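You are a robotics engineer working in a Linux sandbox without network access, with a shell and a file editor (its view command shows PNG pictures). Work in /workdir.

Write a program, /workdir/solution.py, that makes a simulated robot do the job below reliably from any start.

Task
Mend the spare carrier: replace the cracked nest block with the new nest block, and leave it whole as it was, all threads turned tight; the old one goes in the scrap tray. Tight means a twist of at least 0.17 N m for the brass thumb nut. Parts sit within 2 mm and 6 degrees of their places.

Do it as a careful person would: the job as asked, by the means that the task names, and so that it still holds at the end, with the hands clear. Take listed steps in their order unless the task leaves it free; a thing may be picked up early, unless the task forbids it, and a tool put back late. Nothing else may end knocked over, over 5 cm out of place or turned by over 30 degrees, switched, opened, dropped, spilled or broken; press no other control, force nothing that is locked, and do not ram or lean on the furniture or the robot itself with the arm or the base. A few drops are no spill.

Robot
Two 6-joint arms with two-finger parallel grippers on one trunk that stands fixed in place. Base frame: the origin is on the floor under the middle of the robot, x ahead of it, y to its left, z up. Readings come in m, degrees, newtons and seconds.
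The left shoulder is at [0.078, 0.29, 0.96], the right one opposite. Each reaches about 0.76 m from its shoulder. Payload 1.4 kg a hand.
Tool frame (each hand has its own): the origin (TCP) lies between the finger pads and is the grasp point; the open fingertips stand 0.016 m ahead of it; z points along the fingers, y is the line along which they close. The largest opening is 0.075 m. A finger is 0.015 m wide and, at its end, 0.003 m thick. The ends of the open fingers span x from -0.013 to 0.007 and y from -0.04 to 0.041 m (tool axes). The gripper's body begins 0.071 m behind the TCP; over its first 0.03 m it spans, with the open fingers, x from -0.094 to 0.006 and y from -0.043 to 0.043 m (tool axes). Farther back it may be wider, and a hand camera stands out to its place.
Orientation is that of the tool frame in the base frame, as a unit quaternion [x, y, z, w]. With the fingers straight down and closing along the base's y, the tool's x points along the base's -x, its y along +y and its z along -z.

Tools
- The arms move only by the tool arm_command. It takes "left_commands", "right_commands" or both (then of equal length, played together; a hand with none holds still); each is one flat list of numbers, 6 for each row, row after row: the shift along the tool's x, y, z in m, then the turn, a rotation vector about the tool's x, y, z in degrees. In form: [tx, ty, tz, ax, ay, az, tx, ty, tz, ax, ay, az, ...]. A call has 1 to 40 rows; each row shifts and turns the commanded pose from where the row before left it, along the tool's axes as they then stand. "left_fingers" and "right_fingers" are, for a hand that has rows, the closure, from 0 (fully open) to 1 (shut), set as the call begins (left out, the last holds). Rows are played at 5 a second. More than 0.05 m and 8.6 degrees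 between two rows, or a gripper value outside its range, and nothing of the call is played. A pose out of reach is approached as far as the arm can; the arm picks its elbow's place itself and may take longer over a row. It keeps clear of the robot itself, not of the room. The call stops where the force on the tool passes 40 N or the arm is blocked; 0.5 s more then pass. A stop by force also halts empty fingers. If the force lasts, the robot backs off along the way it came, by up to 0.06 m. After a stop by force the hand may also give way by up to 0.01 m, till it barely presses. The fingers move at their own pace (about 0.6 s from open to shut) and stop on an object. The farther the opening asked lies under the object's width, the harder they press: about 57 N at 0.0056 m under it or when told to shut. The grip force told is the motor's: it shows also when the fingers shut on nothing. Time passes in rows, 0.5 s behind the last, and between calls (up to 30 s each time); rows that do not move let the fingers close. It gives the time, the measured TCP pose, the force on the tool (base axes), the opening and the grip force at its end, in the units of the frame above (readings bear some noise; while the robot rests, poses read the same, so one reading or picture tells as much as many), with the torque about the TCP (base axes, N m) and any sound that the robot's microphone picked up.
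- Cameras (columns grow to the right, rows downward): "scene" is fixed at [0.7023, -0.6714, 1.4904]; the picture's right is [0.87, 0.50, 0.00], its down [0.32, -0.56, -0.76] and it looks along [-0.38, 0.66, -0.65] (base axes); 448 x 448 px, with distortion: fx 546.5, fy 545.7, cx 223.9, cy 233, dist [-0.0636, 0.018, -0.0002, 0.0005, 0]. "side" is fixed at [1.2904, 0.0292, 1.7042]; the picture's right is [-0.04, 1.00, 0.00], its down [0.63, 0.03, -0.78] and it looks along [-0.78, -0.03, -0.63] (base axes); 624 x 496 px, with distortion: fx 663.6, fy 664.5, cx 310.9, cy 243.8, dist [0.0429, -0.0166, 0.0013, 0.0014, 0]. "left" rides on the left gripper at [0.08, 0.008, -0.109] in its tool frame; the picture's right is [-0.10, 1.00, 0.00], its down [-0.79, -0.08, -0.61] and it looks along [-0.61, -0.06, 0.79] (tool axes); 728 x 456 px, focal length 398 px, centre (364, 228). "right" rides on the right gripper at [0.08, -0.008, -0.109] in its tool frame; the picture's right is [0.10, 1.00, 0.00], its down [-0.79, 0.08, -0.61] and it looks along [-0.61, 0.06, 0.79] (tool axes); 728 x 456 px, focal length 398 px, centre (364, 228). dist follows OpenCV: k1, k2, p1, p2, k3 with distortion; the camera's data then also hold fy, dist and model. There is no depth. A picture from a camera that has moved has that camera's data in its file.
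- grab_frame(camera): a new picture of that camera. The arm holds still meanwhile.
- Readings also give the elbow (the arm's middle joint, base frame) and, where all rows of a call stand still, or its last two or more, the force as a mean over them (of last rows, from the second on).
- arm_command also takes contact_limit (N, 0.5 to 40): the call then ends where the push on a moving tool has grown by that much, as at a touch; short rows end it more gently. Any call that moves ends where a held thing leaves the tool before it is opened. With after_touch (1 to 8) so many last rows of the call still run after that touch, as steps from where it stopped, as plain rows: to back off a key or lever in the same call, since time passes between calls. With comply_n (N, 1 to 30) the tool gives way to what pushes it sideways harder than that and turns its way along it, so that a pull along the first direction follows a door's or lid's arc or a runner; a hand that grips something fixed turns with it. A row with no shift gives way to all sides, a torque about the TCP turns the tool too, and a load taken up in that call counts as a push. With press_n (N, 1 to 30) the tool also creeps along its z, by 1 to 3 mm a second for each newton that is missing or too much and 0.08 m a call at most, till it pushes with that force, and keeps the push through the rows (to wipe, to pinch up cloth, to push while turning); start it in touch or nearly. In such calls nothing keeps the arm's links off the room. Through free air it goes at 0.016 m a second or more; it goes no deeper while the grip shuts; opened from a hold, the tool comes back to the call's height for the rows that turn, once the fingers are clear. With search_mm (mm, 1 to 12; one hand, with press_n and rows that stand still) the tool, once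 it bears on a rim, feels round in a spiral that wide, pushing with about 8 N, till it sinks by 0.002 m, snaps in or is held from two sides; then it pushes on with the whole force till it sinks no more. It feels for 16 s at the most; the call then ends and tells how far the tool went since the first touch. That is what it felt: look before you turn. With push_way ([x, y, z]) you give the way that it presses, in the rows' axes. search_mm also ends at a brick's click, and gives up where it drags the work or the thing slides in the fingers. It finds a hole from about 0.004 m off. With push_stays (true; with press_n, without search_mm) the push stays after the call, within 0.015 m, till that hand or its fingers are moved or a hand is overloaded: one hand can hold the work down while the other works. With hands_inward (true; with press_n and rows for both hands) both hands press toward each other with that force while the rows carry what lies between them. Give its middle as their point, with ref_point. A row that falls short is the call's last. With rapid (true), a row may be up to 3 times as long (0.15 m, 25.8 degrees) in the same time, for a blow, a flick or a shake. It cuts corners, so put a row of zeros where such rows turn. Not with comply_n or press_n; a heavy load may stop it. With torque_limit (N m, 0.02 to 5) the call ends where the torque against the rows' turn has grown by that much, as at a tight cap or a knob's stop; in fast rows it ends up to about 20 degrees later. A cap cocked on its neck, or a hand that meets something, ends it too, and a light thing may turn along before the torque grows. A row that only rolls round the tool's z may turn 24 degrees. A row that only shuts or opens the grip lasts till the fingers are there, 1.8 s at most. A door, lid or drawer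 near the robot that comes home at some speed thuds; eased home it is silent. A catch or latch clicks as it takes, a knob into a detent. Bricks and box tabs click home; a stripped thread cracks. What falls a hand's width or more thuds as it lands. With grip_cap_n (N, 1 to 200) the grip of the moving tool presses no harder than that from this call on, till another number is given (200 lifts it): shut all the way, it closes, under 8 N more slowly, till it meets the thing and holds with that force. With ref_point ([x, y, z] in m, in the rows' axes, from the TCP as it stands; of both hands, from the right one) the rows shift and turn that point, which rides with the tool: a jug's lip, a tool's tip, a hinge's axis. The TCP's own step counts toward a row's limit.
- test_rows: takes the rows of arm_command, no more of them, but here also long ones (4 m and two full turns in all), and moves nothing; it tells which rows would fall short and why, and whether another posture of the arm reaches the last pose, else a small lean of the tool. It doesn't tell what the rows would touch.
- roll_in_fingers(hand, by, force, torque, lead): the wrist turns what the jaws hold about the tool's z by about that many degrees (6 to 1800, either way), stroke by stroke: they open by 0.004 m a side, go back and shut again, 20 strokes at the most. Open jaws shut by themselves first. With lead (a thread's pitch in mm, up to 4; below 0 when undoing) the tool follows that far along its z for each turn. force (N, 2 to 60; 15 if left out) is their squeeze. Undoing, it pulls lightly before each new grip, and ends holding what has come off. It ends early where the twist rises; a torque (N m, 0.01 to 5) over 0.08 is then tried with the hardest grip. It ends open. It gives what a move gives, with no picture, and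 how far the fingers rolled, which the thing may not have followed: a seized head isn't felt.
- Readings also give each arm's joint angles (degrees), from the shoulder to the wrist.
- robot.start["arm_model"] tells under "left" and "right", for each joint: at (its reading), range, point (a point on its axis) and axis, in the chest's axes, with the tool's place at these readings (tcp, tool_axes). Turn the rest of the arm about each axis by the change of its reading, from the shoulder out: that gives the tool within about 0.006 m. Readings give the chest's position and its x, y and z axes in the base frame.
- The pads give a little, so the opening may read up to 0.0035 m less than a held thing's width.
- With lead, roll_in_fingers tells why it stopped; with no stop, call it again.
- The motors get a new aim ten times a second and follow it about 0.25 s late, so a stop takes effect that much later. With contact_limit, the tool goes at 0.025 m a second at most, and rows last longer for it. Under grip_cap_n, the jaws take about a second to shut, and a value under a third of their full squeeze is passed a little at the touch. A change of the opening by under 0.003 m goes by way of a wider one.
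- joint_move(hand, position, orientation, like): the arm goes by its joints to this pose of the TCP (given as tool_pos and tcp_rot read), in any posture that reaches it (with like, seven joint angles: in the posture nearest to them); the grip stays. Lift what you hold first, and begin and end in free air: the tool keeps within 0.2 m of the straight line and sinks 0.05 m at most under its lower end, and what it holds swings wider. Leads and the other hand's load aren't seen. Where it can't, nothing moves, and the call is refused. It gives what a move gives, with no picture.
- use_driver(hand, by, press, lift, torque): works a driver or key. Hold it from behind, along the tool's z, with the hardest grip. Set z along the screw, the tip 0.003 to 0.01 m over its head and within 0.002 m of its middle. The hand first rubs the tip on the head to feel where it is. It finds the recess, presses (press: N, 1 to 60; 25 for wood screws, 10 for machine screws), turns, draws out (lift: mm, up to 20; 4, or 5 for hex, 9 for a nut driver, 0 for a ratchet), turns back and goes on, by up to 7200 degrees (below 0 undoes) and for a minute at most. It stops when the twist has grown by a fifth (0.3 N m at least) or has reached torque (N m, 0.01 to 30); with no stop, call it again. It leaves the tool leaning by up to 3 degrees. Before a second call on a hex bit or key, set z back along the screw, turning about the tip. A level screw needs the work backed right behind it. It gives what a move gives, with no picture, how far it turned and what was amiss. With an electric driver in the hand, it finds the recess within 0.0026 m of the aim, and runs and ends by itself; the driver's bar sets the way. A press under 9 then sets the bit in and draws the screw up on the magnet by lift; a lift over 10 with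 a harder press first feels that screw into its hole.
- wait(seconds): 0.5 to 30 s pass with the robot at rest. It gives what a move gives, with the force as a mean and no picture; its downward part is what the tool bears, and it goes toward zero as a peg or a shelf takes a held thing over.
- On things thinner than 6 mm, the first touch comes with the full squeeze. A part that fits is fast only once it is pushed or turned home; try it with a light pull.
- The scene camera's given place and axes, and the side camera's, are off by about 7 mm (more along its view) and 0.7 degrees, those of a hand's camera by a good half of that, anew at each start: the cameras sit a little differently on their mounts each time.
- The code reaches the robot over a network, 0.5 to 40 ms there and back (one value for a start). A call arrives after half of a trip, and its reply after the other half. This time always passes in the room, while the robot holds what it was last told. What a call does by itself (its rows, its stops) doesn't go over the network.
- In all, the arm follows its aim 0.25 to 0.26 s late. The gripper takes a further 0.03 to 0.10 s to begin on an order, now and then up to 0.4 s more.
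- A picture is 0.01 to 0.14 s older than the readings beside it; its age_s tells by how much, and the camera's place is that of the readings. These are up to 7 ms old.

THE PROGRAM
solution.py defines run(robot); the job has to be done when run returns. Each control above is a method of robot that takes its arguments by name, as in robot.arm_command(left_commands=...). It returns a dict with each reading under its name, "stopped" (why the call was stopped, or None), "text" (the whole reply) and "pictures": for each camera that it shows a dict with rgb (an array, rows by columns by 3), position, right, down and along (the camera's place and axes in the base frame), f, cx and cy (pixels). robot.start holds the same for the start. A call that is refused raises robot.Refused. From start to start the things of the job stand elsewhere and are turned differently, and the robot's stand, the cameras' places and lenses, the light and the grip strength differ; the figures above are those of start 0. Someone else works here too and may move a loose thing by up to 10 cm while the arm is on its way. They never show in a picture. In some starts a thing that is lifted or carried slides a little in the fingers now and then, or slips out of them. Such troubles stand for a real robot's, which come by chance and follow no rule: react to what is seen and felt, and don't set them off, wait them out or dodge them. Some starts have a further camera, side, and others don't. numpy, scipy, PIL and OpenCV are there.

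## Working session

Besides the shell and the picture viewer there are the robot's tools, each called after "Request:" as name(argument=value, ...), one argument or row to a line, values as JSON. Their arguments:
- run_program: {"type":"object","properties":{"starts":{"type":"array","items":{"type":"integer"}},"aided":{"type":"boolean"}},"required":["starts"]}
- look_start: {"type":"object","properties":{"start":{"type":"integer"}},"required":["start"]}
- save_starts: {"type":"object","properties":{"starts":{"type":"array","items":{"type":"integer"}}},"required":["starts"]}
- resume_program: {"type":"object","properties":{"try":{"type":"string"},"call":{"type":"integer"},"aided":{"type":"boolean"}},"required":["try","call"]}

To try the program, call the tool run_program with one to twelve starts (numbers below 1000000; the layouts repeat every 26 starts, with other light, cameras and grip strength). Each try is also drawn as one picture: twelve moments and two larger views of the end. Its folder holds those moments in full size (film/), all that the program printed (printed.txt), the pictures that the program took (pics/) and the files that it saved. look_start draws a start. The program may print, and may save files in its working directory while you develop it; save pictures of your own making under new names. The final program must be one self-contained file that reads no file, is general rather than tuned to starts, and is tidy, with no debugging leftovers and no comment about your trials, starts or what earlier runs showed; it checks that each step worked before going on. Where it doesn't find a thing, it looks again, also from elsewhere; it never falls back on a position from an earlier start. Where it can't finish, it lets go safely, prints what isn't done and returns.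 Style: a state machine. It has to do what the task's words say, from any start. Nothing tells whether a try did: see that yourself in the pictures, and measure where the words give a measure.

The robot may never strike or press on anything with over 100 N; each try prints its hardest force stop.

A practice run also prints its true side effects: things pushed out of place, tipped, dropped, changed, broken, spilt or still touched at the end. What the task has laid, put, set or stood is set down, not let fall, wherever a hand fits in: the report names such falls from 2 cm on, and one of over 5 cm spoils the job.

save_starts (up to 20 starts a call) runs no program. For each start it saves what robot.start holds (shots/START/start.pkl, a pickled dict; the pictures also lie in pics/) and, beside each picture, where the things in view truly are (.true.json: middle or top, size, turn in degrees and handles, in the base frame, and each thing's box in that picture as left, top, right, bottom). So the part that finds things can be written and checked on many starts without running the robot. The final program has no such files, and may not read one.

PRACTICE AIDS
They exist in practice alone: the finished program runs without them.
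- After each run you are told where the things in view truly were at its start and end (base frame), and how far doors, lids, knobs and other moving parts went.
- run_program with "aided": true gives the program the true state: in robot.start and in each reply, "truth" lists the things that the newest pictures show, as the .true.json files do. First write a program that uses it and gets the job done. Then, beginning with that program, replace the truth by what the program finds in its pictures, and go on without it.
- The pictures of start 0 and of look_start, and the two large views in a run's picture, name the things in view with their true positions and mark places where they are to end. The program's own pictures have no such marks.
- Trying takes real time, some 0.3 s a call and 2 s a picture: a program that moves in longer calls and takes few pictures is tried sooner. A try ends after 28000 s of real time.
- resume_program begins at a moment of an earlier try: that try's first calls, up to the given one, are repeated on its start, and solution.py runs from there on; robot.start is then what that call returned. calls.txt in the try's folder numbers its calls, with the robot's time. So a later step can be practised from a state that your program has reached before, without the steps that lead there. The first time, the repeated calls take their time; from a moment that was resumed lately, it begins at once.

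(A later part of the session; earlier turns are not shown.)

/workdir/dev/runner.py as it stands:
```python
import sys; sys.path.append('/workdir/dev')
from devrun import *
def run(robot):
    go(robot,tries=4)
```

Request:
run_program(
  starts=[208,209,210,211,212,213,214,215,216,217,218,219],
)

```text
start 208: the program ran to its end; ended at 746 s after 548 calls; force stops 0; side effects: none; picture: runs/033_start208/film.png
truly, at the start (base frame, m): new nest block middle [0.453, 0.225, 0.819], turned 176.0 degrees; strap clamp middle [0.468, 0.062, 0.838], turned -90.0 degrees; strap clamp middle [0.468, -0.042, 0.838], turned -90.0 degrees; brass thumb nut middle [0.468, 0.062, 0.851], turned -90.0 degrees; brass thumb nut middle [0.468, -0.042, 0.851], turned -90.0 degrees; cracked nest block middle [0.468, 0.01, 0.836], turned -90.0 degrees; scrap tray top [0.468, -0.2, 0.804], turned -90.0 degrees; scrap tray middle [0.468, -0.2, 0.816], turned -90.0 degrees; spare carrier middle [0.468, 0.01, 0.828], turned -90.0 degrees; spare part tray middle [0.458, 0.194, 0.804], turned -94.0 degrees; store button middle [0.642, 0.478, 0.843], slid to -0.0 (shut 0.0, open 0.003); test button middle [0.642, 0.445, 0.843], slid to -0.0 (shut 0.0, open 0.003); trim dial middle [0.65, 0.532, 0.849], turned to 0.0 degrees (shut -90.0, open 90.0); timer dial middle [0.644, -0.08, 0.859], turned to -60.0 degrees (shut -60.0, open 60.0); return button middle [0.644, 0.348, 0.855], slid to -0.0 (shut 0.0, open 0.003); start button middle [0.642, -0.175, 0.853], slid to -0.0 (shut 0.0, open 0.003)
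truly, at the end (base frame, m): new nest block middle [0.465, 0.011, 0.836], turned -90.0 degrees; strap clamp middle [0.464, 0.063, 0.838], turned -93.0 degrees; strap clamp middle [0.465, -0.043, 0.838], turned -92.0 degrees; brass thumb nut middle [0.465, 0.062, 0.851], turned -115.0 degrees; brass thumb nut middle [0.465, -0.042, 0.851], turned -120.0 degrees; cracked nest block middle [0.462, -0.201, 0.818], turned -90.0 degrees; scrap tray top [0.468, -0.2, 0.804], turned -90.0 degrees; spare part tray middle [0.458, 0.194, 0.804], turned -94.0 degrees; scrap tray middle [0.468, -0.2, 0.816], turned -90.0 degrees; store button middle [0.642, 0.478, 0.843], slid to -0.0 (shut 0.0, open 0.003); test button middle [0.642, 0.445, 0.843], slid to -0.0 (shut 0.0, open 0.003); trim dial middle [0.65, 0.532, 0.849], turned to 0.0 degrees (shut -90.0, open 90.0); return button middle [0.644, 0.348, 0.855], slid to -0.0 (shut 0.0, open 0.003)
truly, parts that move: store button slides from 0 (shut) to 3 (open) mm: -0 at the start, -0 to -0 on the way, -0 at the end; test button slides from 0 (shut) to 3 (open) mm: -0 at the start, -0 to -0 on the way, -0 at the end; trim dial turns from -90 (shut) to 90 (open) degrees: 0 at the start, 0 to 0 on the way, 0 at the end; timer dial turns from -60 (shut) to 60 (open) degrees: -60 at the start, -60 to -60 on the way, -60 at the end; return button slides from 0 (shut) to 3 (open) mm: -0 at the start, -0 to -0 on the way, -0 at the end; start button slides from 0 (shut) to 3 (open) mm: -0 at the start, -0 to -0 on the way, -0 at the end; emergency stop button slides from 0 (shut) to 7 (open) mm: 0 at the start, 0 to 0 on the way, 0 at the end; feed button slides from 0 (shut) to 3 (open) mm: -0 at the start, -0 to -0 on the way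, -0 at the end
The carrier is mended.

start 209: the program ran to its end; ended at 718 s after 494 calls; force stops 0; side effects: none; picture: runs/033_start209/film.png
truly, at the start (base frame, m): new nest block middle [0.364, 0.239, 0.819], turned 179.0 degrees; strap clamp middle [0.368, 0.112, 0.838], turned -90.0 degrees; strap clamp middle [0.368, 0.008, 0.838], turned -90.0 degrees; brass thumb nut middle [0.368, 0.112, 0.851], turned -90.0 degrees; brass thumb nut middle [0.368, 0.008, 0.851], turned -90.0 degrees; cracked nest block middle [0.368, 0.06, 0.836], turned -90.0 degrees; scrap tray top [0.368, -0.15, 0.804], turned -90.0 degrees; scrap tray middle [0.368, -0.15, 0.816], turned -90.0 degrees; spare carrier middle [0.368, 0.06, 0.828], turned -90.0 degrees; spare part tray middle [0.382, 0.284, 0.804], turned -91.0 degrees; timer dial middle [0.544, -0.03, 0.859], turned to -60.0 degrees (shut -60.0, open 60.0); emergency stop button middle [0.56, 0.278, 0.881], slid to 0.0 (shut 0.0, open 0.007); start button middle [0.542, -0.125, 0.853], slid to -0.0 (shut 0.0, open 0.003); feed button middle [0.544, 0.345, 0.855], slid to -0.0 (shut 0.0, open 0.003); green pass box middle [0.58, 0.175, 0.817], turned -88.0 degrees; red reject box middle [0.584, 0.075, 0.817], turned -93.0 degrees
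truly, at the end (base frame, m): new nest block middle [0.363, 0.062, 0.836], turned -89.0 degrees; strap clamp middle [0.361, 0.114, 0.838], turned -89.0 degrees; strap clamp middle [0.364, 0.009, 0.838], turned -89.0 degrees; brass thumb nut middle [0.362, 0.113, 0.851], turned -113.0 degrees; brass thumb nut middle [0.364, 0.009, 0.851], turned -114.0 degrees; cracked nest block middle [0.364, -0.155, 0.818], turned -91.0 degrees; scrap tray top [0.368, -0.15, 0.804], turned -90.0 degrees; spare part tray middle [0.382, 0.284, 0.804], turned -91.0 degrees; emergency stop button middle [0.56, 0.278, 0.881], slid to 0.0 (shut 0.0, open 0.007); scrap tray middle [0.368, -0.15, 0.816], turned -90.0 degrees
truly, parts that move: timer dial turns from -60 (shut) to 60 (open) degrees: -60 at the start, -60 to -60 on the way, -60 at the end; emergency stop button slides from 0 (shut) to 7 (open) mm: 0 at the start, 0 to 0 on the way, 0 at the end; start button slides from 0 (shut) to 3 (open) mm: -0 at the start, -0 to -0 on the way, -0 at the end; feed button slides from 0 (shut) to 3 (open) mm: -0 at the start, -0 to -0 on the way, -0 at the end; test button slides from 0 (shut) to 3 (open) mm: -0 at the start, -0 to -0 on the way, -0 at the end; store button slides from 0 (shut) to 3 (open) mm: -0 at the start, -0 to -0 on the way, -0 at the end; nest switch turns from 0 (shut) to 90 (open) degrees: 0 at the start, 0 to 0 on the way, 0 at the end; main switch turns from 0 (shut) to 90 (open) degrees: 90 at the start, 90 to 90 on the way, 90 at the end
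The carrier is mended.

start 210: the program ran to its end; ended at 884 s after 640 calls; force stops 0; side effects: none; picture: runs/033_start210/film.png
truly, at the start (base frame, m): new nest block middle [0.526, 0.327, 0.819], turned -107.0 degrees; strap clamp middle [0.518, 0.162, 0.838], turned -90.0 degrees; strap clamp middle [0.518, 0.058, 0.838], turned -90.0 degrees; brass thumb nut middle [0.518, 0.162, 0.851], turned -90.0 degrees; brass thumb nut middle [0.518, 0.058, 0.851], turned -90.0 degrees; cracked nest block middle [0.518, 0.11, 0.836], turned -90.0 degrees; scrap tray top [0.518, -0.1, 0.804], turned -90.0 degrees; scrap tray middle [0.518, -0.1, 0.816], turned -90.0 degrees; start button middle [0.692, -0.075, 0.853], slid to -0.0 (shut 0.0, open 0.003); spare part tray middle [0.545, 0.324, 0.804], turned -92.0 degrees; spare carrier middle [0.518, 0.11, 0.828], turned -90.0 degrees; timer dial middle [0.694, 0.02, 0.859], turned to -60.0 degrees (shut -60.0, open 60.0)
truly, at the end (base frame, m): new nest block middle [0.512, 0.112, 0.836], turned -89.0 degrees; strap clamp middle [0.511, 0.164, 0.838], turned -86.0 degrees; strap clamp middle [0.513, 0.06, 0.838], turned -85.0 degrees; brass thumb nut middle [0.511, 0.164, 0.851], turned -117.0 degrees; brass thumb nut middle [0.514, 0.06, 0.851], turned -116.0 degrees; cracked nest block middle [0.511, -0.086, 0.818], turned -135.0 degrees; scrap tray top [0.518, -0.1, 0.804], turned -90.0 degrees; spare part tray middle [0.545, 0.324, 0.804], turned -92.0 degrees
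truly, parts that move: start button slides from 0 (shut) to 3 (open) mm: -0 at the start, -0 to -0 on the way, -0 at the end; timer dial turns from -60 (shut) to 60 (open) degrees: -60 at the start, -60 to -60 on the way, -60 at the end; emergency stop button slides from 0 (shut) to 7 (open) mm: 0 at the start, 0 to 0 on the way, 0 at the end; feed button slides from 0 (shut) to 3 (open) mm: -0 at the start, -0 to -0 on the way, -0 at the end; return button slides from 0 (shut) to 3 (open) mm: -0 at the start, -0 to -0 on the way, -0 at the end; curing box lid turns from 0 (shut) to 105 (open) degrees: -0 at the start, -0 to -0 on the way, -0 at the end; nest switch turns from 0 (shut) to 90 (open) degrees: 0 at the start, 0 to 0 on the way, 0 at the end; test button slides from 0 (shut) to 3 (open) mm: -0 at the start, -0 to -0 on the way, -0 at the end
tighten: the left arm stopped short: stopped in row 4 (left hand): the held thing left the tool; the commanded pose is now the measured one
The carrier is mended.

start 211: the program ran to its end; ended at 736 s after 531 calls; force stops 0; side effects: none; picture: runs/033_start211/film.png
truly, at the start (base frame, m): new nest block middle [0.375, 0.133, 0.814], turned -93.0 degrees; strap clamp middle [0.468, -0.038, 0.838], turned -90.0 degrees; strap clamp middle [0.468, -0.142, 0.838], turned -90.0 degrees; brass thumb nut middle [0.468, -0.038, 0.851], turned -90.0 degrees; brass thumb nut middle [0.468, -0.142, 0.851], turned -90.0 degrees; cracked nest block middle [0.468, -0.09, 0.836], turned -90.0 degrees; scrap tray top [0.468, -0.3, 0.804], turned -90.0 degrees; spare carrier middle [0.468, -0.09, 0.828], turned -90.0 degrees; scrap tray middle [0.468, -0.3, 0.816], turned -90.0 degrees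; spare part tray middle [0.468, 0.115, 0.804], turned -90.0 degrees; return button middle [0.644, 0.248, 0.855], slid to -0.0 (shut 0.0, open 0.003); test button middle [0.642, 0.345, 0.843], slid to -0.0 (shut 0.0, open 0.003); store button middle [0.642, 0.378, 0.843], slid to -0.0 (shut 0.0, open 0.003); feed button middle [0.644, 0.195, 0.855], slid to -0.0 (shut 0.0, open 0.003); timer dial middle [0.644, -0.18, 0.859], turned to -60.0 degrees (shut -60.0, open 60.0); start button middle [0.642, -0.275, 0.853], slid to -0.0 (shut 0.0, open 0.003)
truly, at the end (base frame, m): new nest block middle [0.466, -0.09, 0.836], turned -91.0 degrees; strap clamp middle [0.466, -0.038, 0.838], turned -88.0 degrees; strap clamp middle [0.466, -0.144, 0.838], turned -91.0 degrees; brass thumb nut middle [0.466, -0.039, 0.851], turned -117.0 degrees; brass thumb nut middle [0.465, -0.143, 0.851], turned -118.0 degrees; cracked nest block middle [0.464, -0.301, 0.818], turned -90.0 degrees; scrap tray top [0.468, -0.3, 0.804], turned -90.0 degrees; scrap tray middle [0.468, -0.3, 0.816], turned -90.0 degrees
truly, parts that move: return button slides from 0 (shut) to 3 (open) mm: -0 at the start, -0 to -0 on the way, -0 at the end; test button slides from 0 (shut) to 3 (open) mm: -0 at the start, -0 to -0 on the way, -0 at the end; store button slides from 0 (shut) to 3 (open) mm: -0 at the start, -0 to -0 on the way, -0 at the end; feed button slides from 0 (shut) to 3 (open) mm: -0 at the start, -0 to -0 on the way, -0 at the end; timer dial turns from -60 (shut) to 60 (open) degrees: -60 at the start, -60 to -60 on the way, -60 at the end; start button slides from 0 (shut) to 3 (open) mm: -0 at the start, -0 to -0 on the way, -0 at the end; emergency stop button slides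 from 0 (shut) to 7 (open) mm: 0 at the start, 0 to 0 on the way, 0 at the end; main switch turns from 0 (shut) to 90 (open) degrees: 90 at the start, 90 to 90 on the way, 90 at the end
The carrier is mended.

start 212: the program ran to its end; ended at 707 s after 497 calls; force stops 0; side effects: none; picture: runs/033_start212/film.png
truly, at the start (base frame, m): new nest block middle [0.4, 0.224, 0.819], turned -106.0 degrees; strap clamp middle [0.418, 0.062, 0.838], turned -90.0 degrees; strap clamp middle [0.418, -0.042, 0.838], turned -90.0 degrees; brass thumb nut middle [0.418, 0.062, 0.851], turned -90.0 degrees; brass thumb nut middle [0.418, -0.042, 0.851], turned -90.0 degrees; cracked nest block middle [0.418, 0.01, 0.836], turned -90.0 degrees; scrap tray top [0.418, -0.2, 0.804], turned -90.0 degrees; scrap tray middle [0.418, -0.2, 0.816], turned -90.0 degrees; spare carrier middle [0.418, 0.01, 0.828], turned -90.0 degrees; spare part tray middle [0.396, 0.225, 0.804], turned -106.0 degrees; timer dial middle [0.594, -0.08, 0.859], turned to -60.0 degrees (shut -60.0, open 60.0); store button middle [0.592, 0.478, 0.843], slid to -0.0 (shut 0.0, open 0.003); test button middle [0.592, 0.445, 0.843], slid to -0.0 (shut 0.0, open 0.003); start button middle [0.592, -0.175, 0.853], slid to -0.0 (shut 0.0, open 0.003); trim dial middle [0.6, 0.532, 0.849], turned to 0.0 degrees (shut -90.0, open 90.0); return button middle [0.594, 0.348, 0.855], slid to -0.0 (shut 0.0, open 0.003)
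truly, at the end (base frame, m): new nest block middle [0.414, 0.01, 0.836], turned -91.0 degrees; strap clamp middle [0.414, 0.062, 0.838], turned -92.0 degrees; strap clamp middle [0.414, -0.043, 0.838], turned -93.0 degrees; brass thumb nut middle [0.415, 0.061, 0.851], turned -118.0 degrees; brass thumb nut middle [0.413, -0.043, 0.851], turned -117.0 degrees; cracked nest block middle [0.413, -0.2, 0.818], turned -91.0 degrees; scrap tray top [0.418, -0.2, 0.804], turned -90.0 degrees; spare part tray middle [0.396, 0.225, 0.804], turned -106.0 degrees; scrap tray middle [0.418, -0.2, 0.816], turned -90.0 degrees; store button middle [0.592, 0.478, 0.843], slid to -0.0 (shut 0.0, open 0.003); test button middle [0.592, 0.445, 0.843], slid to -0.0 (shut 0.0, open 0.003); return button middle [0.594, 0.348, 0.855], slid to -0.0 (shut 0.0, open 0.003); feed button middle [0.594, 0.295, 0.855], slid to -0.0 (shut 0.0, open 0.003); nest switch middle [0.645, 0.35, 0.861], turned to 0.0 degrees (shut 0.0, open 90.0)
truly, parts that move: timer dial turns from -60 (shut) to 60 (open) degrees: -60 at the start, -60 to -60 on the way, -60 at the end; store button slides from 0 (shut) to 3 (open) mm: -0 at the start, -0 to -0 on the way, -0 at the end; test button slides from 0 (shut) to 3 (open) mm: -0 at the start, -0 to -0 on the way, -0 at the end; start button slides from 0 (shut) to 3 (open) mm: -0 at the start, -0 to -0 on the way, -0 at the end; trim dial turns from -90 (shut) to 90 (open) degrees: 0 at the start, 0 to 0 on the way, 0 at the end; return button slides from 0 (shut) to 3 (open) mm: -0 at the start, -0 to -0 on the way, -0 at the end; feed button slides from 0 (shut) to 3 (open) mm: -0 at the start, -0 to -0 on the way, -0 at the end; nest switch turns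 from 0 (shut) to 90 (open) degrees: 0 at the start, 0 to 0 on the way, 0 at the end
The carrier is mended.

start 213: the program ran to its end; ended at 772 s after 570 calls; force stops 0; side effects: none; picture: runs/033_start213/film.png
truly, at the start (base frame, m): new nest block middle [0.512, 0.151, 0.814], turned 78.0 degrees; strap clamp middle [0.418, -0.038, 0.838], turned -90.0 degrees; strap clamp middle [0.418, -0.142, 0.838], turned -90.0 degrees; brass thumb nut middle [0.418, -0.038, 0.851], turned -90.0 degrees; brass thumb nut middle [0.418, -0.142, 0.851], turned -90.0 degrees; cracked nest block middle [0.418, -0.09, 0.836], turned -90.0 degrees; scrap tray top [0.418, -0.3, 0.804], turned -90.0 degrees; scrap tray middle [0.418, -0.3, 0.816], turned -90.0 degrees; spare carrier middle [0.418, -0.09, 0.828], turned -90.0 degrees; spare part tray middle [0.418, 0.115, 0.804], turned -90.0 degrees; start button middle [0.592, -0.275, 0.853], slid to -0.0 (shut 0.0, open 0.003); timer dial middle [0.594, -0.18, 0.859], turned to -60.0 degrees (shut -60.0, open 60.0); return button middle [0.594, 0.248, 0.855], slid to -0.0 (shut 0.0, open 0.003); test button middle [0.592, 0.345, 0.843], slid to -0.0 (shut 0.0, open 0.003); store button middle [0.592, 0.378, 0.843], slid to -0.0 (shut 0.0, open 0.003); feed button middle [0.594, 0.195, 0.855], slid to -0.0 (shut 0.0, open 0.003)
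truly, at the end (base frame, m): new nest block middle [0.417, -0.09, 0.836], turned 89.0 degrees; strap clamp middle [0.418, -0.038, 0.838], turned -89.0 degrees; strap clamp middle [0.417, -0.141, 0.838], turned -91.0 degrees; brass thumb nut middle [0.417, -0.038, 0.851], turned -114.0 degrees; brass thumb nut middle [0.416, -0.142, 0.851], turned -115.0 degrees; cracked nest block middle [0.417, -0.303, 0.818], turned -91.0 degrees; scrap tray top [0.418, -0.3, 0.804], turned -90.0 degrees; scrap tray middle [0.418, -0.3, 0.816], turned -90.0 degrees; trim dial middle [0.6, 0.432, 0.849], turned to 0.0 degrees (shut -90.0, open 90.0); store button middle [0.592, 0.378, 0.843], slid to -0.0 (shut 0.0, open 0.003); test button middle [0.592, 0.345, 0.843], slid to -0.0 (shut 0.0, open 0.003); start button middle [0.592, -0.275, 0.853], slid to -0.0 (shut 0.0, open 0.003); return button middle [0.594, 0.248, 0.855], slid to -0.0 (shut 0.0, open 0.003); spare part tray middle [0.418, 0.115, 0.804], turned -90.0 degrees
truly, parts that move: start button slides from 0 (shut) to 3 (open) mm: -0 at the start, -0 to -0 on the way, -0 at the end; timer dial turns from -60 (shut) to 60 (open) degrees: -60 at the start, -60 to -60 on the way, -60 at the end; return button slides from 0 (shut) to 3 (open) mm: -0 at the start, -0 to -0 on the way, -0 at the end; test button slides from 0 (shut) to 3 (open) mm: -0 at the start, -0 to -0 on the way, -0 at the end; store button slides from 0 (shut) to 3 (open) mm: -0 at the start, -0 to -0 on the way, -0 at the end; feed button slides from 0 (shut) to 3 (open) mm: -0 at the start, -0 to -0 on the way, -0 at the end; trim dial turns from -90 (shut) to 90 (open) degrees: 0 at the start, 0 to 0 on the way, 0 at the end; curing box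 lid turns from 0 (shut) to 105 (open) degrees: -0 at the start, -0 to -0 on the way, -0 at the end
The carrier is mended.

start 214: the program ran to its end; ended at 755 s after 548 calls; force stops 0; side effects: none; picture: runs/033_start214/film.png
truly, at the start (base frame, m): new nest block middle [0.447, 0.356, 0.819], turned -100.0 degrees; strap clamp middle [0.468, 0.162, 0.838], turned -90.0 degrees; strap clamp middle [0.468, 0.058, 0.838], turned -90.0 degrees; brass thumb nut middle [0.468, 0.162, 0.851], turned -90.0 degrees; brass thumb nut middle [0.468, 0.058, 0.851], turned -90.0 degrees; cracked nest block middle [0.468, 0.11, 0.836], turned -90.0 degrees; scrap tray top [0.468, -0.1, 0.804], turned -90.0 degrees; scrap tray middle [0.468, -0.1, 0.816], turned -90.0 degrees; spare part tray middle [0.443, 0.357, 0.804], turned -100.0 degrees; spare carrier middle [0.468, 0.11, 0.828], turned -90.0 degrees; start button middle [0.642, -0.075, 0.853], slid to -0.0 (shut 0.0, open 0.003); emergency stop button middle [0.66, 0.328, 0.881], slid to 0.0 (shut 0.0, open 0.007); timer dial middle [0.644, 0.02, 0.859], turned to -60.0 degrees (shut -60.0, open 60.0); feed button middle [0.644, 0.395, 0.855], slid to -0.0 (shut 0.0, open 0.003); curing box cord middle [0.771, -0.152, 0.823]; green pass box middle [0.68, 0.225, 0.817], turned -88.0 degrees
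truly, at the end (base frame, m): new nest block middle [0.466, 0.111, 0.836], turned -89.0 degrees; strap clamp middle [0.465, 0.163, 0.838], turned -87.0 degrees; strap clamp middle [0.467, 0.06, 0.838], turned -89.0 degrees; brass thumb nut middle [0.465, 0.163, 0.851], turned -113.0 degrees; brass thumb nut middle [0.467, 0.059, 0.851], turned -114.0 degrees; cracked nest block middle [0.469, -0.08, 0.818], turned -135.0 degrees; scrap tray top [0.468, -0.1, 0.804], turned -90.0 degrees; spare part tray middle [0.443, 0.357, 0.804], turned -100.0 degrees; return button middle [0.644, 0.448, 0.855], slid to -0.0 (shut 0.0, open 0.003); feed button middle [0.644, 0.395, 0.855], slid to -0.0 (shut 0.0, open 0.003)
truly, parts that move: start button slides from 0 (shut) to 3 (open) mm: -0 at the start, -0 to -0 on the way, -0 at the end; emergency stop button slides from 0 (shut) to 7 (open) mm: 0 at the start, 0 to 0 on the way, 0 at the end; timer dial turns from -60 (shut) to 60 (open) degrees: -60 at the start, -60 to -60 on the way, -60 at the end; feed button slides from 0 (shut) to 3 (open) mm: -0 at the start, -0 to -0 on the way, -0 at the end; return button slides from 0 (shut) to 3 (open) mm: -0 at the start, -0 to -0 on the way, -0 at the end; test button slides from 0 (shut) to 3 (open) mm: -0 at the start, -0 to -0 on the way, -0 at the end; store button slides from 0 (shut) to 3 (open) mm: -0 at the start, -0 to -0 on the way, -0 at the end; curing box lid turns from 0 (shut) to 105 (open) degrees: -0 at the start, -0 to -0 on the way, -0 at the end
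loosen: the fingers do not get round the nut
The carrier is mended.

start 215: the program ran to its end; ended at 747 s after 565 calls; force stops 0; side effects: none; picture: runs/033_start215/film.png
truly, at the start (base frame, m): new nest block middle [0.501, 0.25, 0.819], turned -124.0 degrees; strap clamp middle [0.468, 0.062, 0.838], turned -90.0 degrees; strap clamp middle [0.468, -0.042, 0.838], turned -90.0 degrees; brass thumb nut middle [0.468, 0.062, 0.851], turned -90.0 degrees; brass thumb nut middle [0.468, -0.042, 0.851], turned -90.0 degrees; cracked nest block middle [0.468, 0.01, 0.836], turned -90.0 degrees; scrap tray top [0.468, -0.2, 0.804], turned -90.0 degrees; scrap tray middle [0.468, -0.2, 0.816], turned -90.0 degrees; spare carrier middle [0.468, 0.01, 0.828], turned -90.0 degrees; spare part tray middle [0.498, 0.253, 0.804], turned -124.0 degrees; start button middle [0.642, -0.175, 0.853], slid to -0.0 (shut 0.0, open 0.003); timer dial middle [0.644, -0.08, 0.859], turned to -60.0 degrees (shut -60.0, open 60.0); emergency stop button middle [0.66, 0.228, 0.881], slid to 0.0 (shut 0.0, open 0.007); feed button middle [0.644, 0.295, 0.855], slid to -0.0 (shut 0.0, open 0.003); return button middle [0.644, 0.348, 0.855], slid to -0.0 (shut 0.0, open 0.003); green pass box middle [0.68, 0.125, 0.817], turned -88.0 degrees
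truly, at the end (base frame, m): new nest block middle [0.464, 0.011, 0.836], turned -90.0 degrees; strap clamp middle [0.464, 0.063, 0.838], turned -88.0 degrees; strap clamp middle [0.465, -0.041, 0.838], turned -90.0 degrees; brass thumb nut middle [0.463, 0.063, 0.851], turned -112.0 degrees; brass thumb nut middle [0.464, -0.041, 0.851], turned -114.0 degrees; cracked nest block middle [0.46, -0.201, 0.818], turned -90.0 degrees; scrap tray top [0.468, -0.2, 0.804], turned -90.0 degrees; spare part tray middle [0.498, 0.253, 0.804], turned -124.0 degrees; scrap tray middle [0.468, -0.2, 0.816], turned -90.0 degrees; store button middle [0.642, 0.478, 0.843], slid to -0.0 (shut 0.0, open 0.003); test button middle [0.642, 0.445, 0.843], slid to -0.0 (shut 0.0, open 0.003); trim dial middle [0.65, 0.532, 0.849], turned to 0.0 degrees (shut -90.0, open 90.0); return button middle [0.644, 0.348, 0.855], slid to -0.0 (shut 0.0, open 0.003)
truly, parts that move: start button slides from 0 (shut) to 3 (open) mm: -0 at the start, -0 to -0 on the way, -0 at the end; timer dial turns from -60 (shut) to 60 (open) degrees: -60 at the start, -60 to -60 on the way, -60 at the end; emergency stop button slides from 0 (shut) to 7 (open) mm: 0 at the start, 0 to 0 on the way, 0 at the end; feed button slides from 0 (shut) to 3 (open) mm: -0 at the start, -0 to -0 on the way, -0 at the end; return button slides from 0 (shut) to 3 (open) mm: -0 at the start, -0 to -0 on the way, -0 at the end; test button slides from 0 (shut) to 3 (open) mm: -0 at the start, -0 to -0 on the way, -0 at the end; store button slides from 0 (shut) to 3 (open) mm: -0 at the start, -0 to -0 on the way, -0 at the end; trim dial turns from -90 (shut) to 90 (open) degrees: 0 at the start, 0 to 0 on the way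, 0 at the end
The carrier is mended.

start 216: the program ran to its end; ended at 685 s after 482 calls; force stops 0; side effects: none; picture: runs/033_start216/film.png
truly, at the start (base frame, m): new nest block middle [0.409, 0.156, 0.819], turned -53.0 degrees; strap clamp middle [0.368, 0.012, 0.838], turned -90.0 degrees; strap clamp middle [0.368, -0.092, 0.838], turned -90.0 degrees; brass thumb nut middle [0.368, 0.012, 0.851], turned -90.0 degrees; brass thumb nut middle [0.368, -0.092, 0.851], turned -90.0 degrees; cracked nest block middle [0.368, -0.04, 0.836], turned -90.0 degrees; scrap tray top [0.368, -0.25, 0.804], turned -90.0 degrees; spare part tray middle [0.406, 0.153, 0.804], turned -53.0 degrees; spare carrier middle [0.368, -0.04, 0.828], turned -90.0 degrees; scrap tray middle [0.368, -0.25, 0.816], turned -90.0 degrees; emergency stop button middle [0.56, 0.178, 0.881], slid to 0.0 (shut 0.0, open 0.007); feed button middle [0.544, 0.245, 0.855], slid to -0.0 (shut 0.0, open 0.003); green pass box middle [0.58, 0.075, 0.817], turned -88.0 degrees; return button middle [0.544, 0.298, 0.855], slid to -0.0 (shut 0.0, open 0.003); timer dial middle [0.544, -0.13, 0.859], turned to -60.0 degrees (shut -60.0, open 60.0); red reject box middle [0.584, -0.025, 0.817], turned -93.0 degrees
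truly, at the end (base frame, m): new nest block middle [0.358, -0.045, 0.836], turned -94.0 degrees; strap clamp middle [0.361, 0.007, 0.838], turned -96.0 degrees; strap clamp middle [0.354, -0.097, 0.838], turned -93.0 degrees; brass thumb nut middle [0.361, 0.007, 0.851], turned -119.0 degrees; brass thumb nut middle [0.354, -0.097, 0.851], turned -117.0 degrees; cracked nest block middle [0.366, -0.253, 0.818], turned -90.0 degrees; scrap tray top [0.368, -0.25, 0.804], turned -90.0 degrees; scrap tray middle [0.368, -0.25, 0.816], turned -90.0 degrees; store button middle [0.542, 0.428, 0.843], slid to -0.0 (shut 0.0, open 0.003); trim dial middle [0.55, 0.482, 0.849], turned to 0.0 degrees (shut -90.0, open 90.0); test button middle [0.542, 0.395, 0.843], slid to -0.0 (shut 0.0, open 0.003); return button middle [0.544, 0.298, 0.855], slid to -0.0 (shut 0.0, open 0.003); sensor module middle [0.569, 0.573, 0.819], turned -89.0 degrees; feed button middle [0.544, 0.245, 0.855], slid to -0.0 (shut 0.0, open 0.003); spare part tray middle [0.406, 0.153, 0.804], turned -53.0 degrees; nest switch middle [0.595, 0.3, 0.861], turned to 0.0 degrees (shut 0.0, open 90.0)
truly, parts that move: emergency stop button slides from 0 (shut) to 7 (open) mm: 0 at the start, 0 to 0 on the way, 0 at the end; feed button slides from 0 (shut) to 3 (open) mm: -0 at the start, -0 to -0 on the way, -0 at the end; return button slides from 0 (shut) to 3 (open) mm: -0 at the start, -0 to -0 on the way, -0 at the end; timer dial turns from -60 (shut) to 60 (open) degrees: -60 at the start, -60 to -60 on the way, -60 at the end; store button slides from 0 (shut) to 3 (open) mm: -0 at the start, -0 to -0 on the way, -0 at the end; trim dial turns from -90 (shut) to 90 (open) degrees: 0 at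 the start, 0 to 0 on the way, 0 at the end; test button slides from 0 (shut) to 3 (open) mm: -0 at the start, -0 to -0 on the way, -0 at the end; nest switch turns from 0 (shut) to 90 (open) degrees: 0 at the start, 0 to 0 on the way, 0 at the end
The carrier is mended.

start 217: the program ran to its end; ended at 697 s after 500 calls; force stops 0; side effects: none; picture: runs/033_start217/film.png
truly, at the start (base frame, m): new nest block middle [0.375, 0.276, 0.819], turned -7.0 degrees; strap clamp middle [0.418, 0.062, 0.838], turned -90.0 degrees; strap clamp middle [0.418, -0.042, 0.838], turned -90.0 degrees; brass thumb nut middle [0.418, 0.062, 0.851], turned -90.0 degrees; brass thumb nut middle [0.418, -0.042, 0.851], turned -90.0 degrees; cracked nest block middle [0.418, 0.01, 0.836], turned -90.0 degrees; scrap tray top [0.418, -0.2, 0.804], turned -90.0 degrees; scrap tray middle [0.418, -0.2, 0.816], turned -90.0 degrees; spare carrier middle [0.418, 0.01, 0.828], turned -90.0 degrees; spare part tray middle [0.394, 0.257, 0.804], turned -83.0 degrees; store button middle [0.592, 0.478, 0.843], slid to -0.0 (shut 0.0, open 0.003); timer dial middle [0.594, -0.08, 0.859], turned to -60.0 degrees (shut -60.0, open 60.0); test button middle [0.592, 0.445, 0.843], slid to -0.0 (shut 0.0, open 0.003); start button middle [0.592, -0.175, 0.853], slid to -0.0 (shut 0.0, open 0.003); trim dial middle [0.6, 0.532, 0.849], turned to 0.0 degrees (shut -90.0, open 90.0); return button middle [0.594, 0.348, 0.855], slid to -0.0 (shut 0.0, open 0.003)
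truly, at the end (base frame, m): new nest block middle [0.414, 0.01, 0.836], turned -91.0 degrees; strap clamp middle [0.414, 0.062, 0.838], turned -89.0 degrees; strap clamp middle [0.414, -0.043, 0.838], turned -91.0 degrees; brass thumb nut middle [0.414, 0.062, 0.851], turned -113.0 degrees; brass thumb nut middle [0.414, -0.042, 0.851], turned -115.0 degrees; cracked nest block middle [0.416, -0.203, 0.818], turned -90.0 degrees; scrap tray top [0.418, -0.2, 0.804], turned -90.0 degrees; spare part tray middle [0.394, 0.257, 0.804], turned -83.0 degrees; scrap tray middle [0.418, -0.2, 0.816], turned -90.0 degrees; return button middle [0.594, 0.348, 0.855], slid to -0.0 (shut 0.0, open 0.003); feed button middle [0.594, 0.295, 0.855], slid to -0.0 (shut 0.0, open 0.003)
truly, parts that move: store button slides from 0 (shut) to 3 (open) mm: -0 at the start, -0 to -0 on the way, -0 at the end; timer dial turns from -60 (shut) to 60 (open) degrees: -60 at the start, -60 to -60 on the way, -60 at the end; test button slides from 0 (shut) to 3 (open) mm: -0 at the start, -0 to -0 on the way, -0 at the end; start button slides from 0 (shut) to 3 (open) mm: -0 at the start, -0 to -0 on the way, -0 at the end; trim dial turns from -90 (shut) to 90 (open) degrees: 0 at the start, 0 to 0 on the way, 0 at the end; return button slides from 0 (shut) to 3 (open) mm: -0 at the start, -0 to -0 on the way, -0 at the end; feed button slides from 0 (shut) to 3 (open) mm: -0 at the start, -0 to -0 on the way, -0 at the end; emergency stop button slides from 0 (shut) to 7 (open) mm: 0 at the start, 0 to 0 on the way, 0 at the end
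The carrier is mended.

start 218: the program ran to its end; ended at 745 s after 536 calls; force stops 0; side effects: none; picture: runs/033_start218/film.png
truly, at the start (base frame, m): new nest block middle [0.458, 0.142, 0.819], turned -59.0 degrees; strap clamp middle [0.418, -0.038, 0.838], turned -90.0 degrees; strap clamp middle [0.418, -0.142, 0.838], turned -90.0 degrees; brass thumb nut middle [0.418, -0.038, 0.851], turned -90.0 degrees; brass thumb nut middle [0.418, -0.142, 0.851], turned -90.0 degrees; cracked nest block middle [0.418, -0.09, 0.836], turned -90.0 degrees; scrap tray top [0.418, -0.3, 0.804], turned -90.0 degrees; spare carrier middle [0.418, -0.09, 0.828], turned -90.0 degrees; scrap tray middle [0.418, -0.3, 0.816], turned -90.0 degrees; spare part tray middle [0.455, 0.14, 0.804], turned -59.0 degrees; return button middle [0.594, 0.248, 0.855], slid to -0.0 (shut 0.0, open 0.003); test button middle [0.592, 0.345, 0.843], slid to -0.0 (shut 0.0, open 0.003); store button middle [0.592, 0.378, 0.843], slid to -0.0 (shut 0.0, open 0.003); feed button middle [0.594, 0.195, 0.855], slid to -0.0 (shut 0.0, open 0.003); timer dial middle [0.594, -0.18, 0.859], turned to -60.0 degrees (shut -60.0, open 60.0); start button middle [0.592, -0.275, 0.853], slid to -0.0 (shut 0.0, open 0.003)
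truly, at the end (base frame, m): new nest block middle [0.413, -0.092, 0.836], turned -92.0 degrees; strap clamp middle [0.414, -0.04, 0.838], turned -94.0 degrees; strap clamp middle [0.411, -0.145, 0.838], turned -93.0 degrees; brass thumb nut middle [0.414, -0.04, 0.851], turned -115.0 degrees; brass thumb nut middle [0.411, -0.144, 0.851], turned -117.0 degrees; cracked nest block middle [0.416, -0.298, 0.818], turned -91.0 degrees; scrap tray top [0.418, -0.3, 0.804], turned -90.0 degrees; scrap tray middle [0.418, -0.3, 0.816], turned -90.0 degrees; start button middle [0.592, -0.275, 0.853], slid to -0.0 (shut 0.0, open 0.003); spare part tray middle [0.455, 0.14, 0.804], turned -59.0 degrees; return button middle [0.594, 0.248, 0.855], slid to -0.0 (shut 0.0, open 0.003)
truly, parts that move: return button slides from 0 (shut) to 3 (open) mm: -0 at the start, -0 to -0 on the way, -0 at the end; test button slides from 0 (shut) to 3 (open) mm: -0 at the start, -0 to -0 on the way, -0 at the end; store button slides from 0 (shut) to 3 (open) mm: -0 at the start, -0 to -0 on the way, -0 at the end; feed button slides from 0 (shut) to 3 (open) mm: -0 at the start, -0 to -0 on the way, -0 at the end; timer dial turns from -60 (shut) to 60 (open) degrees: -60 at the start, -60 to -60 on the way, -60 at the end; start button slides from 0 (shut) to 3 (open) mm: -0 at the start, -0 to -0 on the way, -0 at the end; curing box lid turns from 0 (shut) to 105 (open) degrees: -0 at the start, -0 to -0 on the way, -0 at the end; emergency stop button slides from 0 (shut) to 7 (open) mm: 0 at the start, 0 to 0 on the way, 0 at the end
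The carrier is mended.

start 219: the program ran to its end; ended at 725 s after 528 calls; force stops 0; side effects: none; picture: runs/033_start219/film.png
truly, at the start (base frame, m): new nest block middle [0.51, 0.178, 0.819], turned -106.0 degrees; strap clamp middle [0.468, 0.012, 0.838], turned -90.0 degrees; strap clamp middle [0.468, -0.092, 0.838], turned -90.0 degrees; brass thumb nut middle [0.468, 0.012, 0.851], turned -90.0 degrees; brass thumb nut middle [0.468, -0.092, 0.851], turned -90.0 degrees; cracked nest block middle [0.468, -0.04, 0.836], turned -90.0 degrees; scrap tray top [0.468, -0.25, 0.804], turned -90.0 degrees; spare carrier middle [0.468, -0.04, 0.828], turned -90.0 degrees; scrap tray middle [0.468, -0.25, 0.816], turned -90.0 degrees; spare part tray middle [0.506, 0.179, 0.804], turned -106.0 degrees; timer dial middle [0.644, -0.13, 0.859], turned to -60.0 degrees (shut -60.0, open 60.0); start button middle [0.642, -0.225, 0.853], slid to -0.0 (shut 0.0, open 0.003); emergency stop button middle [0.66, 0.178, 0.881], slid to 0.0 (shut 0.0, open 0.007); feed button middle [0.644, 0.245, 0.855], slid to -0.0 (shut 0.0, open 0.003)
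truly, at the end (base frame, m): new nest block middle [0.464, -0.04, 0.836], turned -91.0 degrees; strap clamp middle [0.464, 0.012, 0.838], turned -90.0 degrees; strap clamp middle [0.464, -0.093, 0.838], turned -91.0 degrees; brass thumb nut middle [0.464, 0.012, 0.851], turned -113.0 degrees; brass thumb nut middle [0.464, -0.092, 0.851], turned -114.0 degrees; cracked nest block middle [0.464, -0.249, 0.818], turned -90.0 degrees; scrap tray top [0.468, -0.25, 0.804], turned -90.0 degrees; scrap tray middle [0.468, -0.25, 0.816], turned -90.0 degrees; store button middle [0.642, 0.428, 0.843], slid to -0.0 (shut 0.0, open 0.003); trim dial middle [0.65, 0.482, 0.849], turned to 0.0 degrees (shut -90.0, open 90.0); test button middle [0.642, 0.395, 0.843], slid to -0.0 (shut 0.0, open 0.003); spare part tray middle [0.506, 0.179, 0.804], turned -106.0 degrees
truly, parts that move: timer dial turns from -60 (shut) to 60 (open) degrees: -60 at the start, -60 to -60 on the way, -60 at the end; start button slides from 0 (shut) to 3 (open) mm: -0 at the start, -0 to -0 on the way, -0 at the end; emergency stop button slides from 0 (shut) to 7 (open) mm: 0 at the start, 0 to 0 on the way, 0 at the end; feed button slides from 0 (shut) to 3 (open) mm: -0 at the start, -0 to -0 on the way, -0 at the end; store button slides from 0 (shut) to 3 (open) mm: -0 at the start, -0 to -0 on the way, -0 at the end; trim dial turns from -90 (shut) to 90 (open) degrees: 0 at the start, 0 to 0 on the way, 0 at the end; test button slides from 0 (shut) to 3 (open) mm: -0 at the start, -0 to -0 on the way, -0 at the end; return button slides from 0 (shut) to 3 (open) mm: -0 at the start, -0 to -0 on the way, -0 at the end
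The carrier is mended.
```

View /workdir/runs/033_start216/film.png

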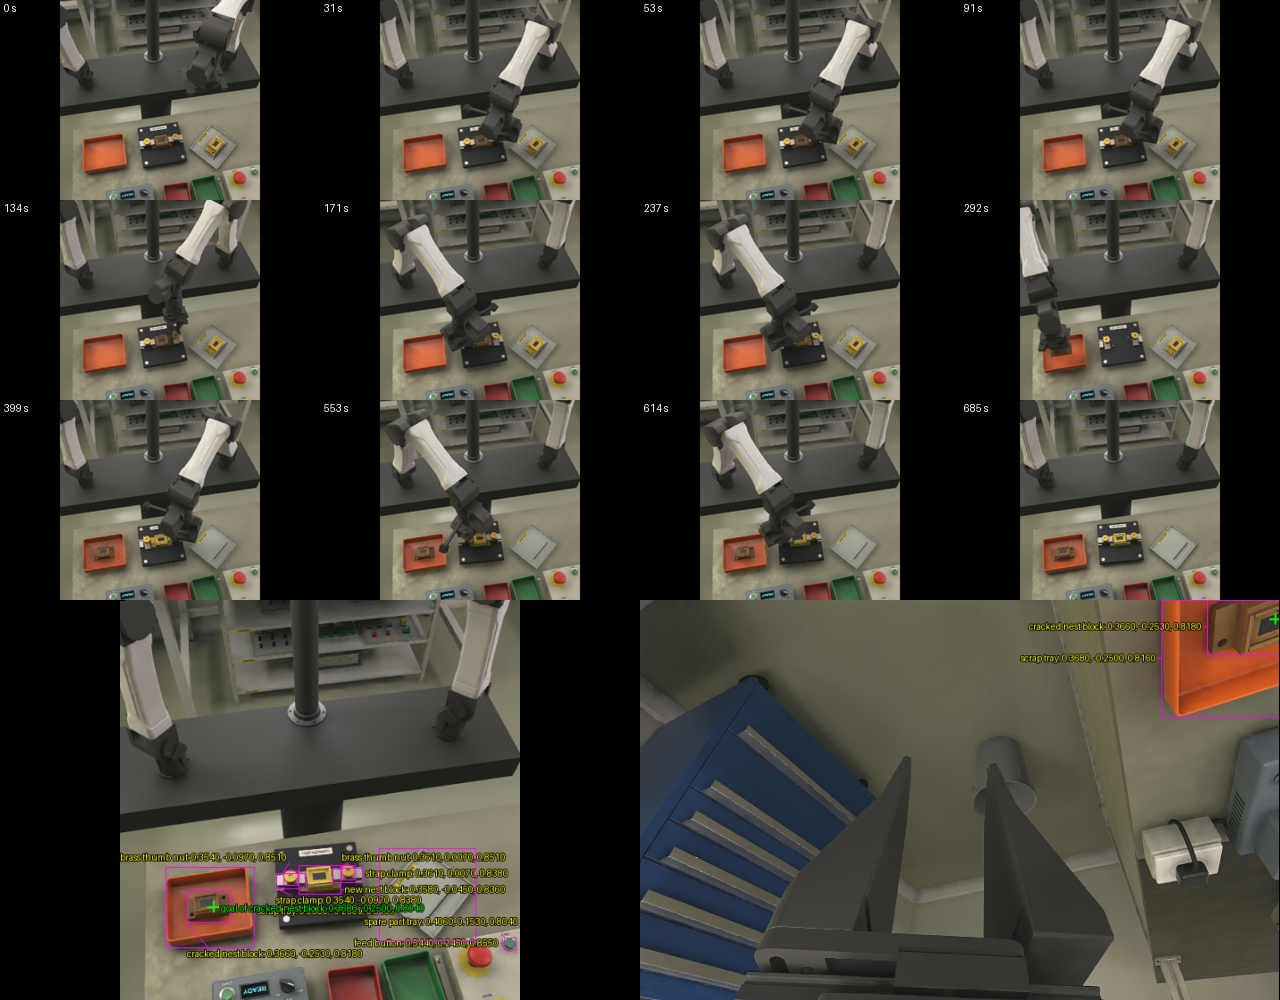

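```bash
cd /workdir; ls runs/033_start210 runs/033_start210/film; head -5 runs/033_start210/calls.txt | cut -c1-400; grep -n "left the tool" runs/033_start210/calls.txt | cut -c1-400; cat dev/devrun.py
```

```text
runs/033_start210:
calls.txt
film
film.png
pics
printed.txt
solution.py

runs/033_start210/film:
00_0s.png
01_33s.png
02_68s.png
03_104s.png
04_150s.png
05_212s.png
06_330s.png
07_423s.png
08_552s.png
09_647s.png
10_758s.png
11_884s.png
1 2.0 s arm_command
2 2.8 s joint_move
3 3.9 s arm_command
4 6.3 s arm_command
5 7.0 s joint_move
import sys; sys.path.append('/workdir/dev')
import time, traceback, pickle, os
import job, core
from job import *
from dbg import *
VERB=[True]; TRUTH=[[]]; OUT=[None]
def log(*a):
    if OUT[0] is None: OUT[0]=open('log.txt','w')
    print(*a,file=OUT[0],flush=True)
job.print=lambda *a: (log('!!',*a),print(*a))
class Log(Count):
    """logs calls"""
    def __getattr__(s,name):
        f=getattr(s.r,name)
        def g(**k):
            s.n+=1; r=f(**k); s.clock=r.get('clock',s.__dict__.get('clock',0)); s.last=r
            if r.get('stopped') or 'out of reach' in r.get('text',''): log('   STOP call',s.n,r['stopped'],'|',' '.join(l for l in r['text'].split('\n') if ': [' not in l)[:400])
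            for l in r.get('text','').split('\n'):
                if any(w in l.lower() for w in ('sound','heard','thud','click','crack ','left the','slid')): log('   NOTE call',s.n,l[:200])
            if name=='grab_frame':
                t=r.get('truth') or []; TRUTH[0]=t.get('things',[]) if isinstance(t,dict) else t
            return r
        return g
def true(name,end=None):
    c=[t for t in TRUTH[0] if t['name']==name and 'centre' in t]
    if end is not None and c:
        y=J[0].carrier[1,3]; c=[t for t in c if (t['centre'][1]-y)*end>0]
    return c[0] if c else None
def true_rise(end):
    t=true('brass thumb nut',end); C=true('spare carrier')
    if not t: return ''
    z=(t['centre'][2]-0.851)*1e3; f=(t['yaw']-(C['yaw'] if C else -90))/360
    return f'TRUE {f+round(z-f):.2f}'
def true_strap(end):
    t=true('strap clamp',end); C=true('spare carrier')
    return f"TRUE {wrap(end*(t['yaw']-(C['yaw'] if C else -90))-60,180)+60:.0f} z {(t['centre'][2]-0.828)*1e3:.0f} tilt {t.get('tilt')}" if t else ''
def true_thing(name):
    t=true(name); return f"TRUE {t['centre']} {t['yaw']} tilt {t.get('tilt')}" if t else ''
J=[None]
def patch(cls,name,after):
    f=getattr(cls,name)
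    def g(self,*a,**k):
        r=f(self,*a,**k); after(self,r,*a,**k); return r
    g.__name__=name; setattr(cls,name,g)
def n(): return J[0].robot.n if J[0] else 0
def F(arm): return np.array(arm.reply[arm.hand+'_contact_force']).round(1)
def rel(arm):
    j=J[0]; C=j.bench.known.get(arm.hand,j.bench.carrier)
    if C is None: return None
    return (apply(inv(C)@arm.pose@at(-1,0,FINGERTIP),np.zeros(3))*1e3).round(1)
def a_see(b,view,arm,v0=None,held=()):
    log(f'   [{n()}] see {arm.hand} C',(b.carrier[:2,3]*1e3).round(1),round(heading(b.carrier),1),'tip',rel(arm),'op',round(arm.opening,1),true_thing('spare carrier'))
    if VERB[0]: draw(view,b.solids()+list(held),1.0,f'v{n():04d}.jpg')
patch(Bench,'see',a_see); patch(Bench,'glance',a_see)
patch(Bench,'nut_rise',lambda b,r,v,e: log(f'   [{n()}] nut {e} seen {r if r is None else round(r,2)} count {J[0].nuts[e].rise:.2f}',true_rise(e)))
patch(Bench,'strap_state',lambda b,r,v,e: log(f'   [{n()}] strap {e}',np.round(r,1),true_strap(e)))
patch(Bench,'held_strap_height',lambda b,r,v,e,a,h: log(f'   [{n()}] heldstrap {e} seen {r:.1f} expected {h:.1f} top {10+J[0].nuts[e].rise:.1f}',true_strap(e)))
def a_block(b,r,view,colour,*a):
    log(f'   [{n()}] block_near {colour}',None if r is None else f'{(r[:3,3]*1e3).round(1)} rel {offset(r,b.carrier).round(1)}',true_thing('new nest block' if colour==NEW else 'cracked nest block'))
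    if r is not None and VERB[0]: draw(view,[(BLOCK,r)],1.0,f'b{n():04d}.jpg')
patch(Bench,'block_near',a_block)
def a_tray(b,r,view,*a):
    log(f'   [{n()}] tray_near',None if r is None else f'{(r[:3,3]*1e3).round(1)} {heading(r):.1f}')
    if r is not None and VERB[0]: draw(view,[(TRAY,r)],1.0,f't{n():04d}.jpg')
patch(Bench,'tray_near',a_tray)
patch(Arm,'settle',lambda a,r,goal,*x,**k: log(f'   [{n()}] settle miss',mm(a.miss(goal)),'F',F(a)))
patch(Arm,'jaws',lambda a,r,o,*x,**k: log(f'   [{n()}] jaws {o} -> {a.opening:.1f} tip',rel(a),'F',F(a)) if o==0 or o<30 else None)
def a_held(j,r,view):
    log(f'   [{n()}] held rel',offset(j.arm.pose@j.in_hand,j.carrier).round(1),'in hand',mm(untwist(j.in_hand)),true_thing('new nest block' if j.wanted==NEW else 'cracked nest block'))
    if VERB[0]: draw(view,[(BLOCK,view.pose@inv(j.arm.mount)@j.in_hand)],1.0,f'h{n():04d}.jpg')
patch(Job,'measure_in_hand',a_held)
patch(Job,'take_heel',lambda j,r,g,*a: log(f'   [{n()}] took heel',g.pitch,round(g.out,1),round(g.up,1)))
patch(Job,'lay_heel',lambda j,r,g,a,*x: log(f'   [{n()}] laid heel at',round(j.heel_height(g,a),1),rel(j.arm),F(j.arm)))
patch(Job,'plan_turns',lambda j,r,*a: log('   plan_turns',r))
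patch(Job,'plan_pick',lambda j,r,*a: log('   plan_pick',r))
def a_roll(j,r,grasp,yaw,holding,**o):
    if o.get('rest'): log(f'   [{n()}] roll {yaw:.0f} hold {holding} Mz {j.arm.moment[2]:.3f} F',F(j.arm))
patch(Job,'roll',a_roll)
SENDS=[]
_send=Arm.send
def send(self,commands,**o):
    q0,l0,lag=self.joints.copy(),self.lead(),self.lag(self.joints); who=[f.name for f in traceback.extract_stack()[-5:-1]]
    try: _send(self,commands,**o)
    finally: SENDS.append(dict(n=n(),hand=self.hand,who=who,q0=q0,l0=l0,lag=lag,q1=self.joints.copy(),l1=self.lead(),rows=len(commands),F=F(self),M=self.moment,op=self.opening,tip=rel(self)))
Arm.send=send
def go(robot,ck=None,until=None,setup=None,verbose=True,tries=None):
    VERB[0]=verbose
    if ck:
        j=pickle.load(open(ck,'rb')); j.robot=Log(robot,j.robot); j.bench.robot=j.robot
        for a in j.arms.values(): a.robot=j.robot; a.motors=getattr(a,'motors',a.joints)
    else:
        j=Job(Log(robot))
    J[0]=j
    if tries: j.TRIES=tries
    if setup: setup(j)
    try:
        while j.state!='finish':
            log(f'== {j.state} end {j.end} {j.wanted} call {j.robot.n} clock {j.robot.__dict__.get("clock",0):.0f} real {time.time()-j.robot.t0:.0f}')
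            pickle.dump(j,open(f'ck{j.robot.n}.pkl','wb'))
            if until and until(j): break
            j.step()
        else: j.run()
    except Exception:
        traceback.print_exc(file=sys.stdout); log(traceback.format_exc())
    pickle.dump(SENDS,open('sends.pkl','wb'))
    log(f'== end call {j.robot.n} clock {j.robot.__dict__.get("clock",0):.0f} real {time.time()-j.robot.t0:.0f}')
    return j
```

```bash
cd /workdir && grep -n joint_move runs/033_start210/calls.txt runs/033_start214/calls.txt; cp dev/runner.py solution.py
```

```text
runs/033_start210/calls.txt:2:2 2.8 s joint_move
runs/033_start210/calls.txt:5:5 7.0 s joint_move
runs/033_start210/calls.txt:598:598 819.2 s joint_move
runs/033_start214/calls.txt:2:2 3.6 s joint_move
runs/033_start214/calls.txt:5:5 7.7 s joint_move
```

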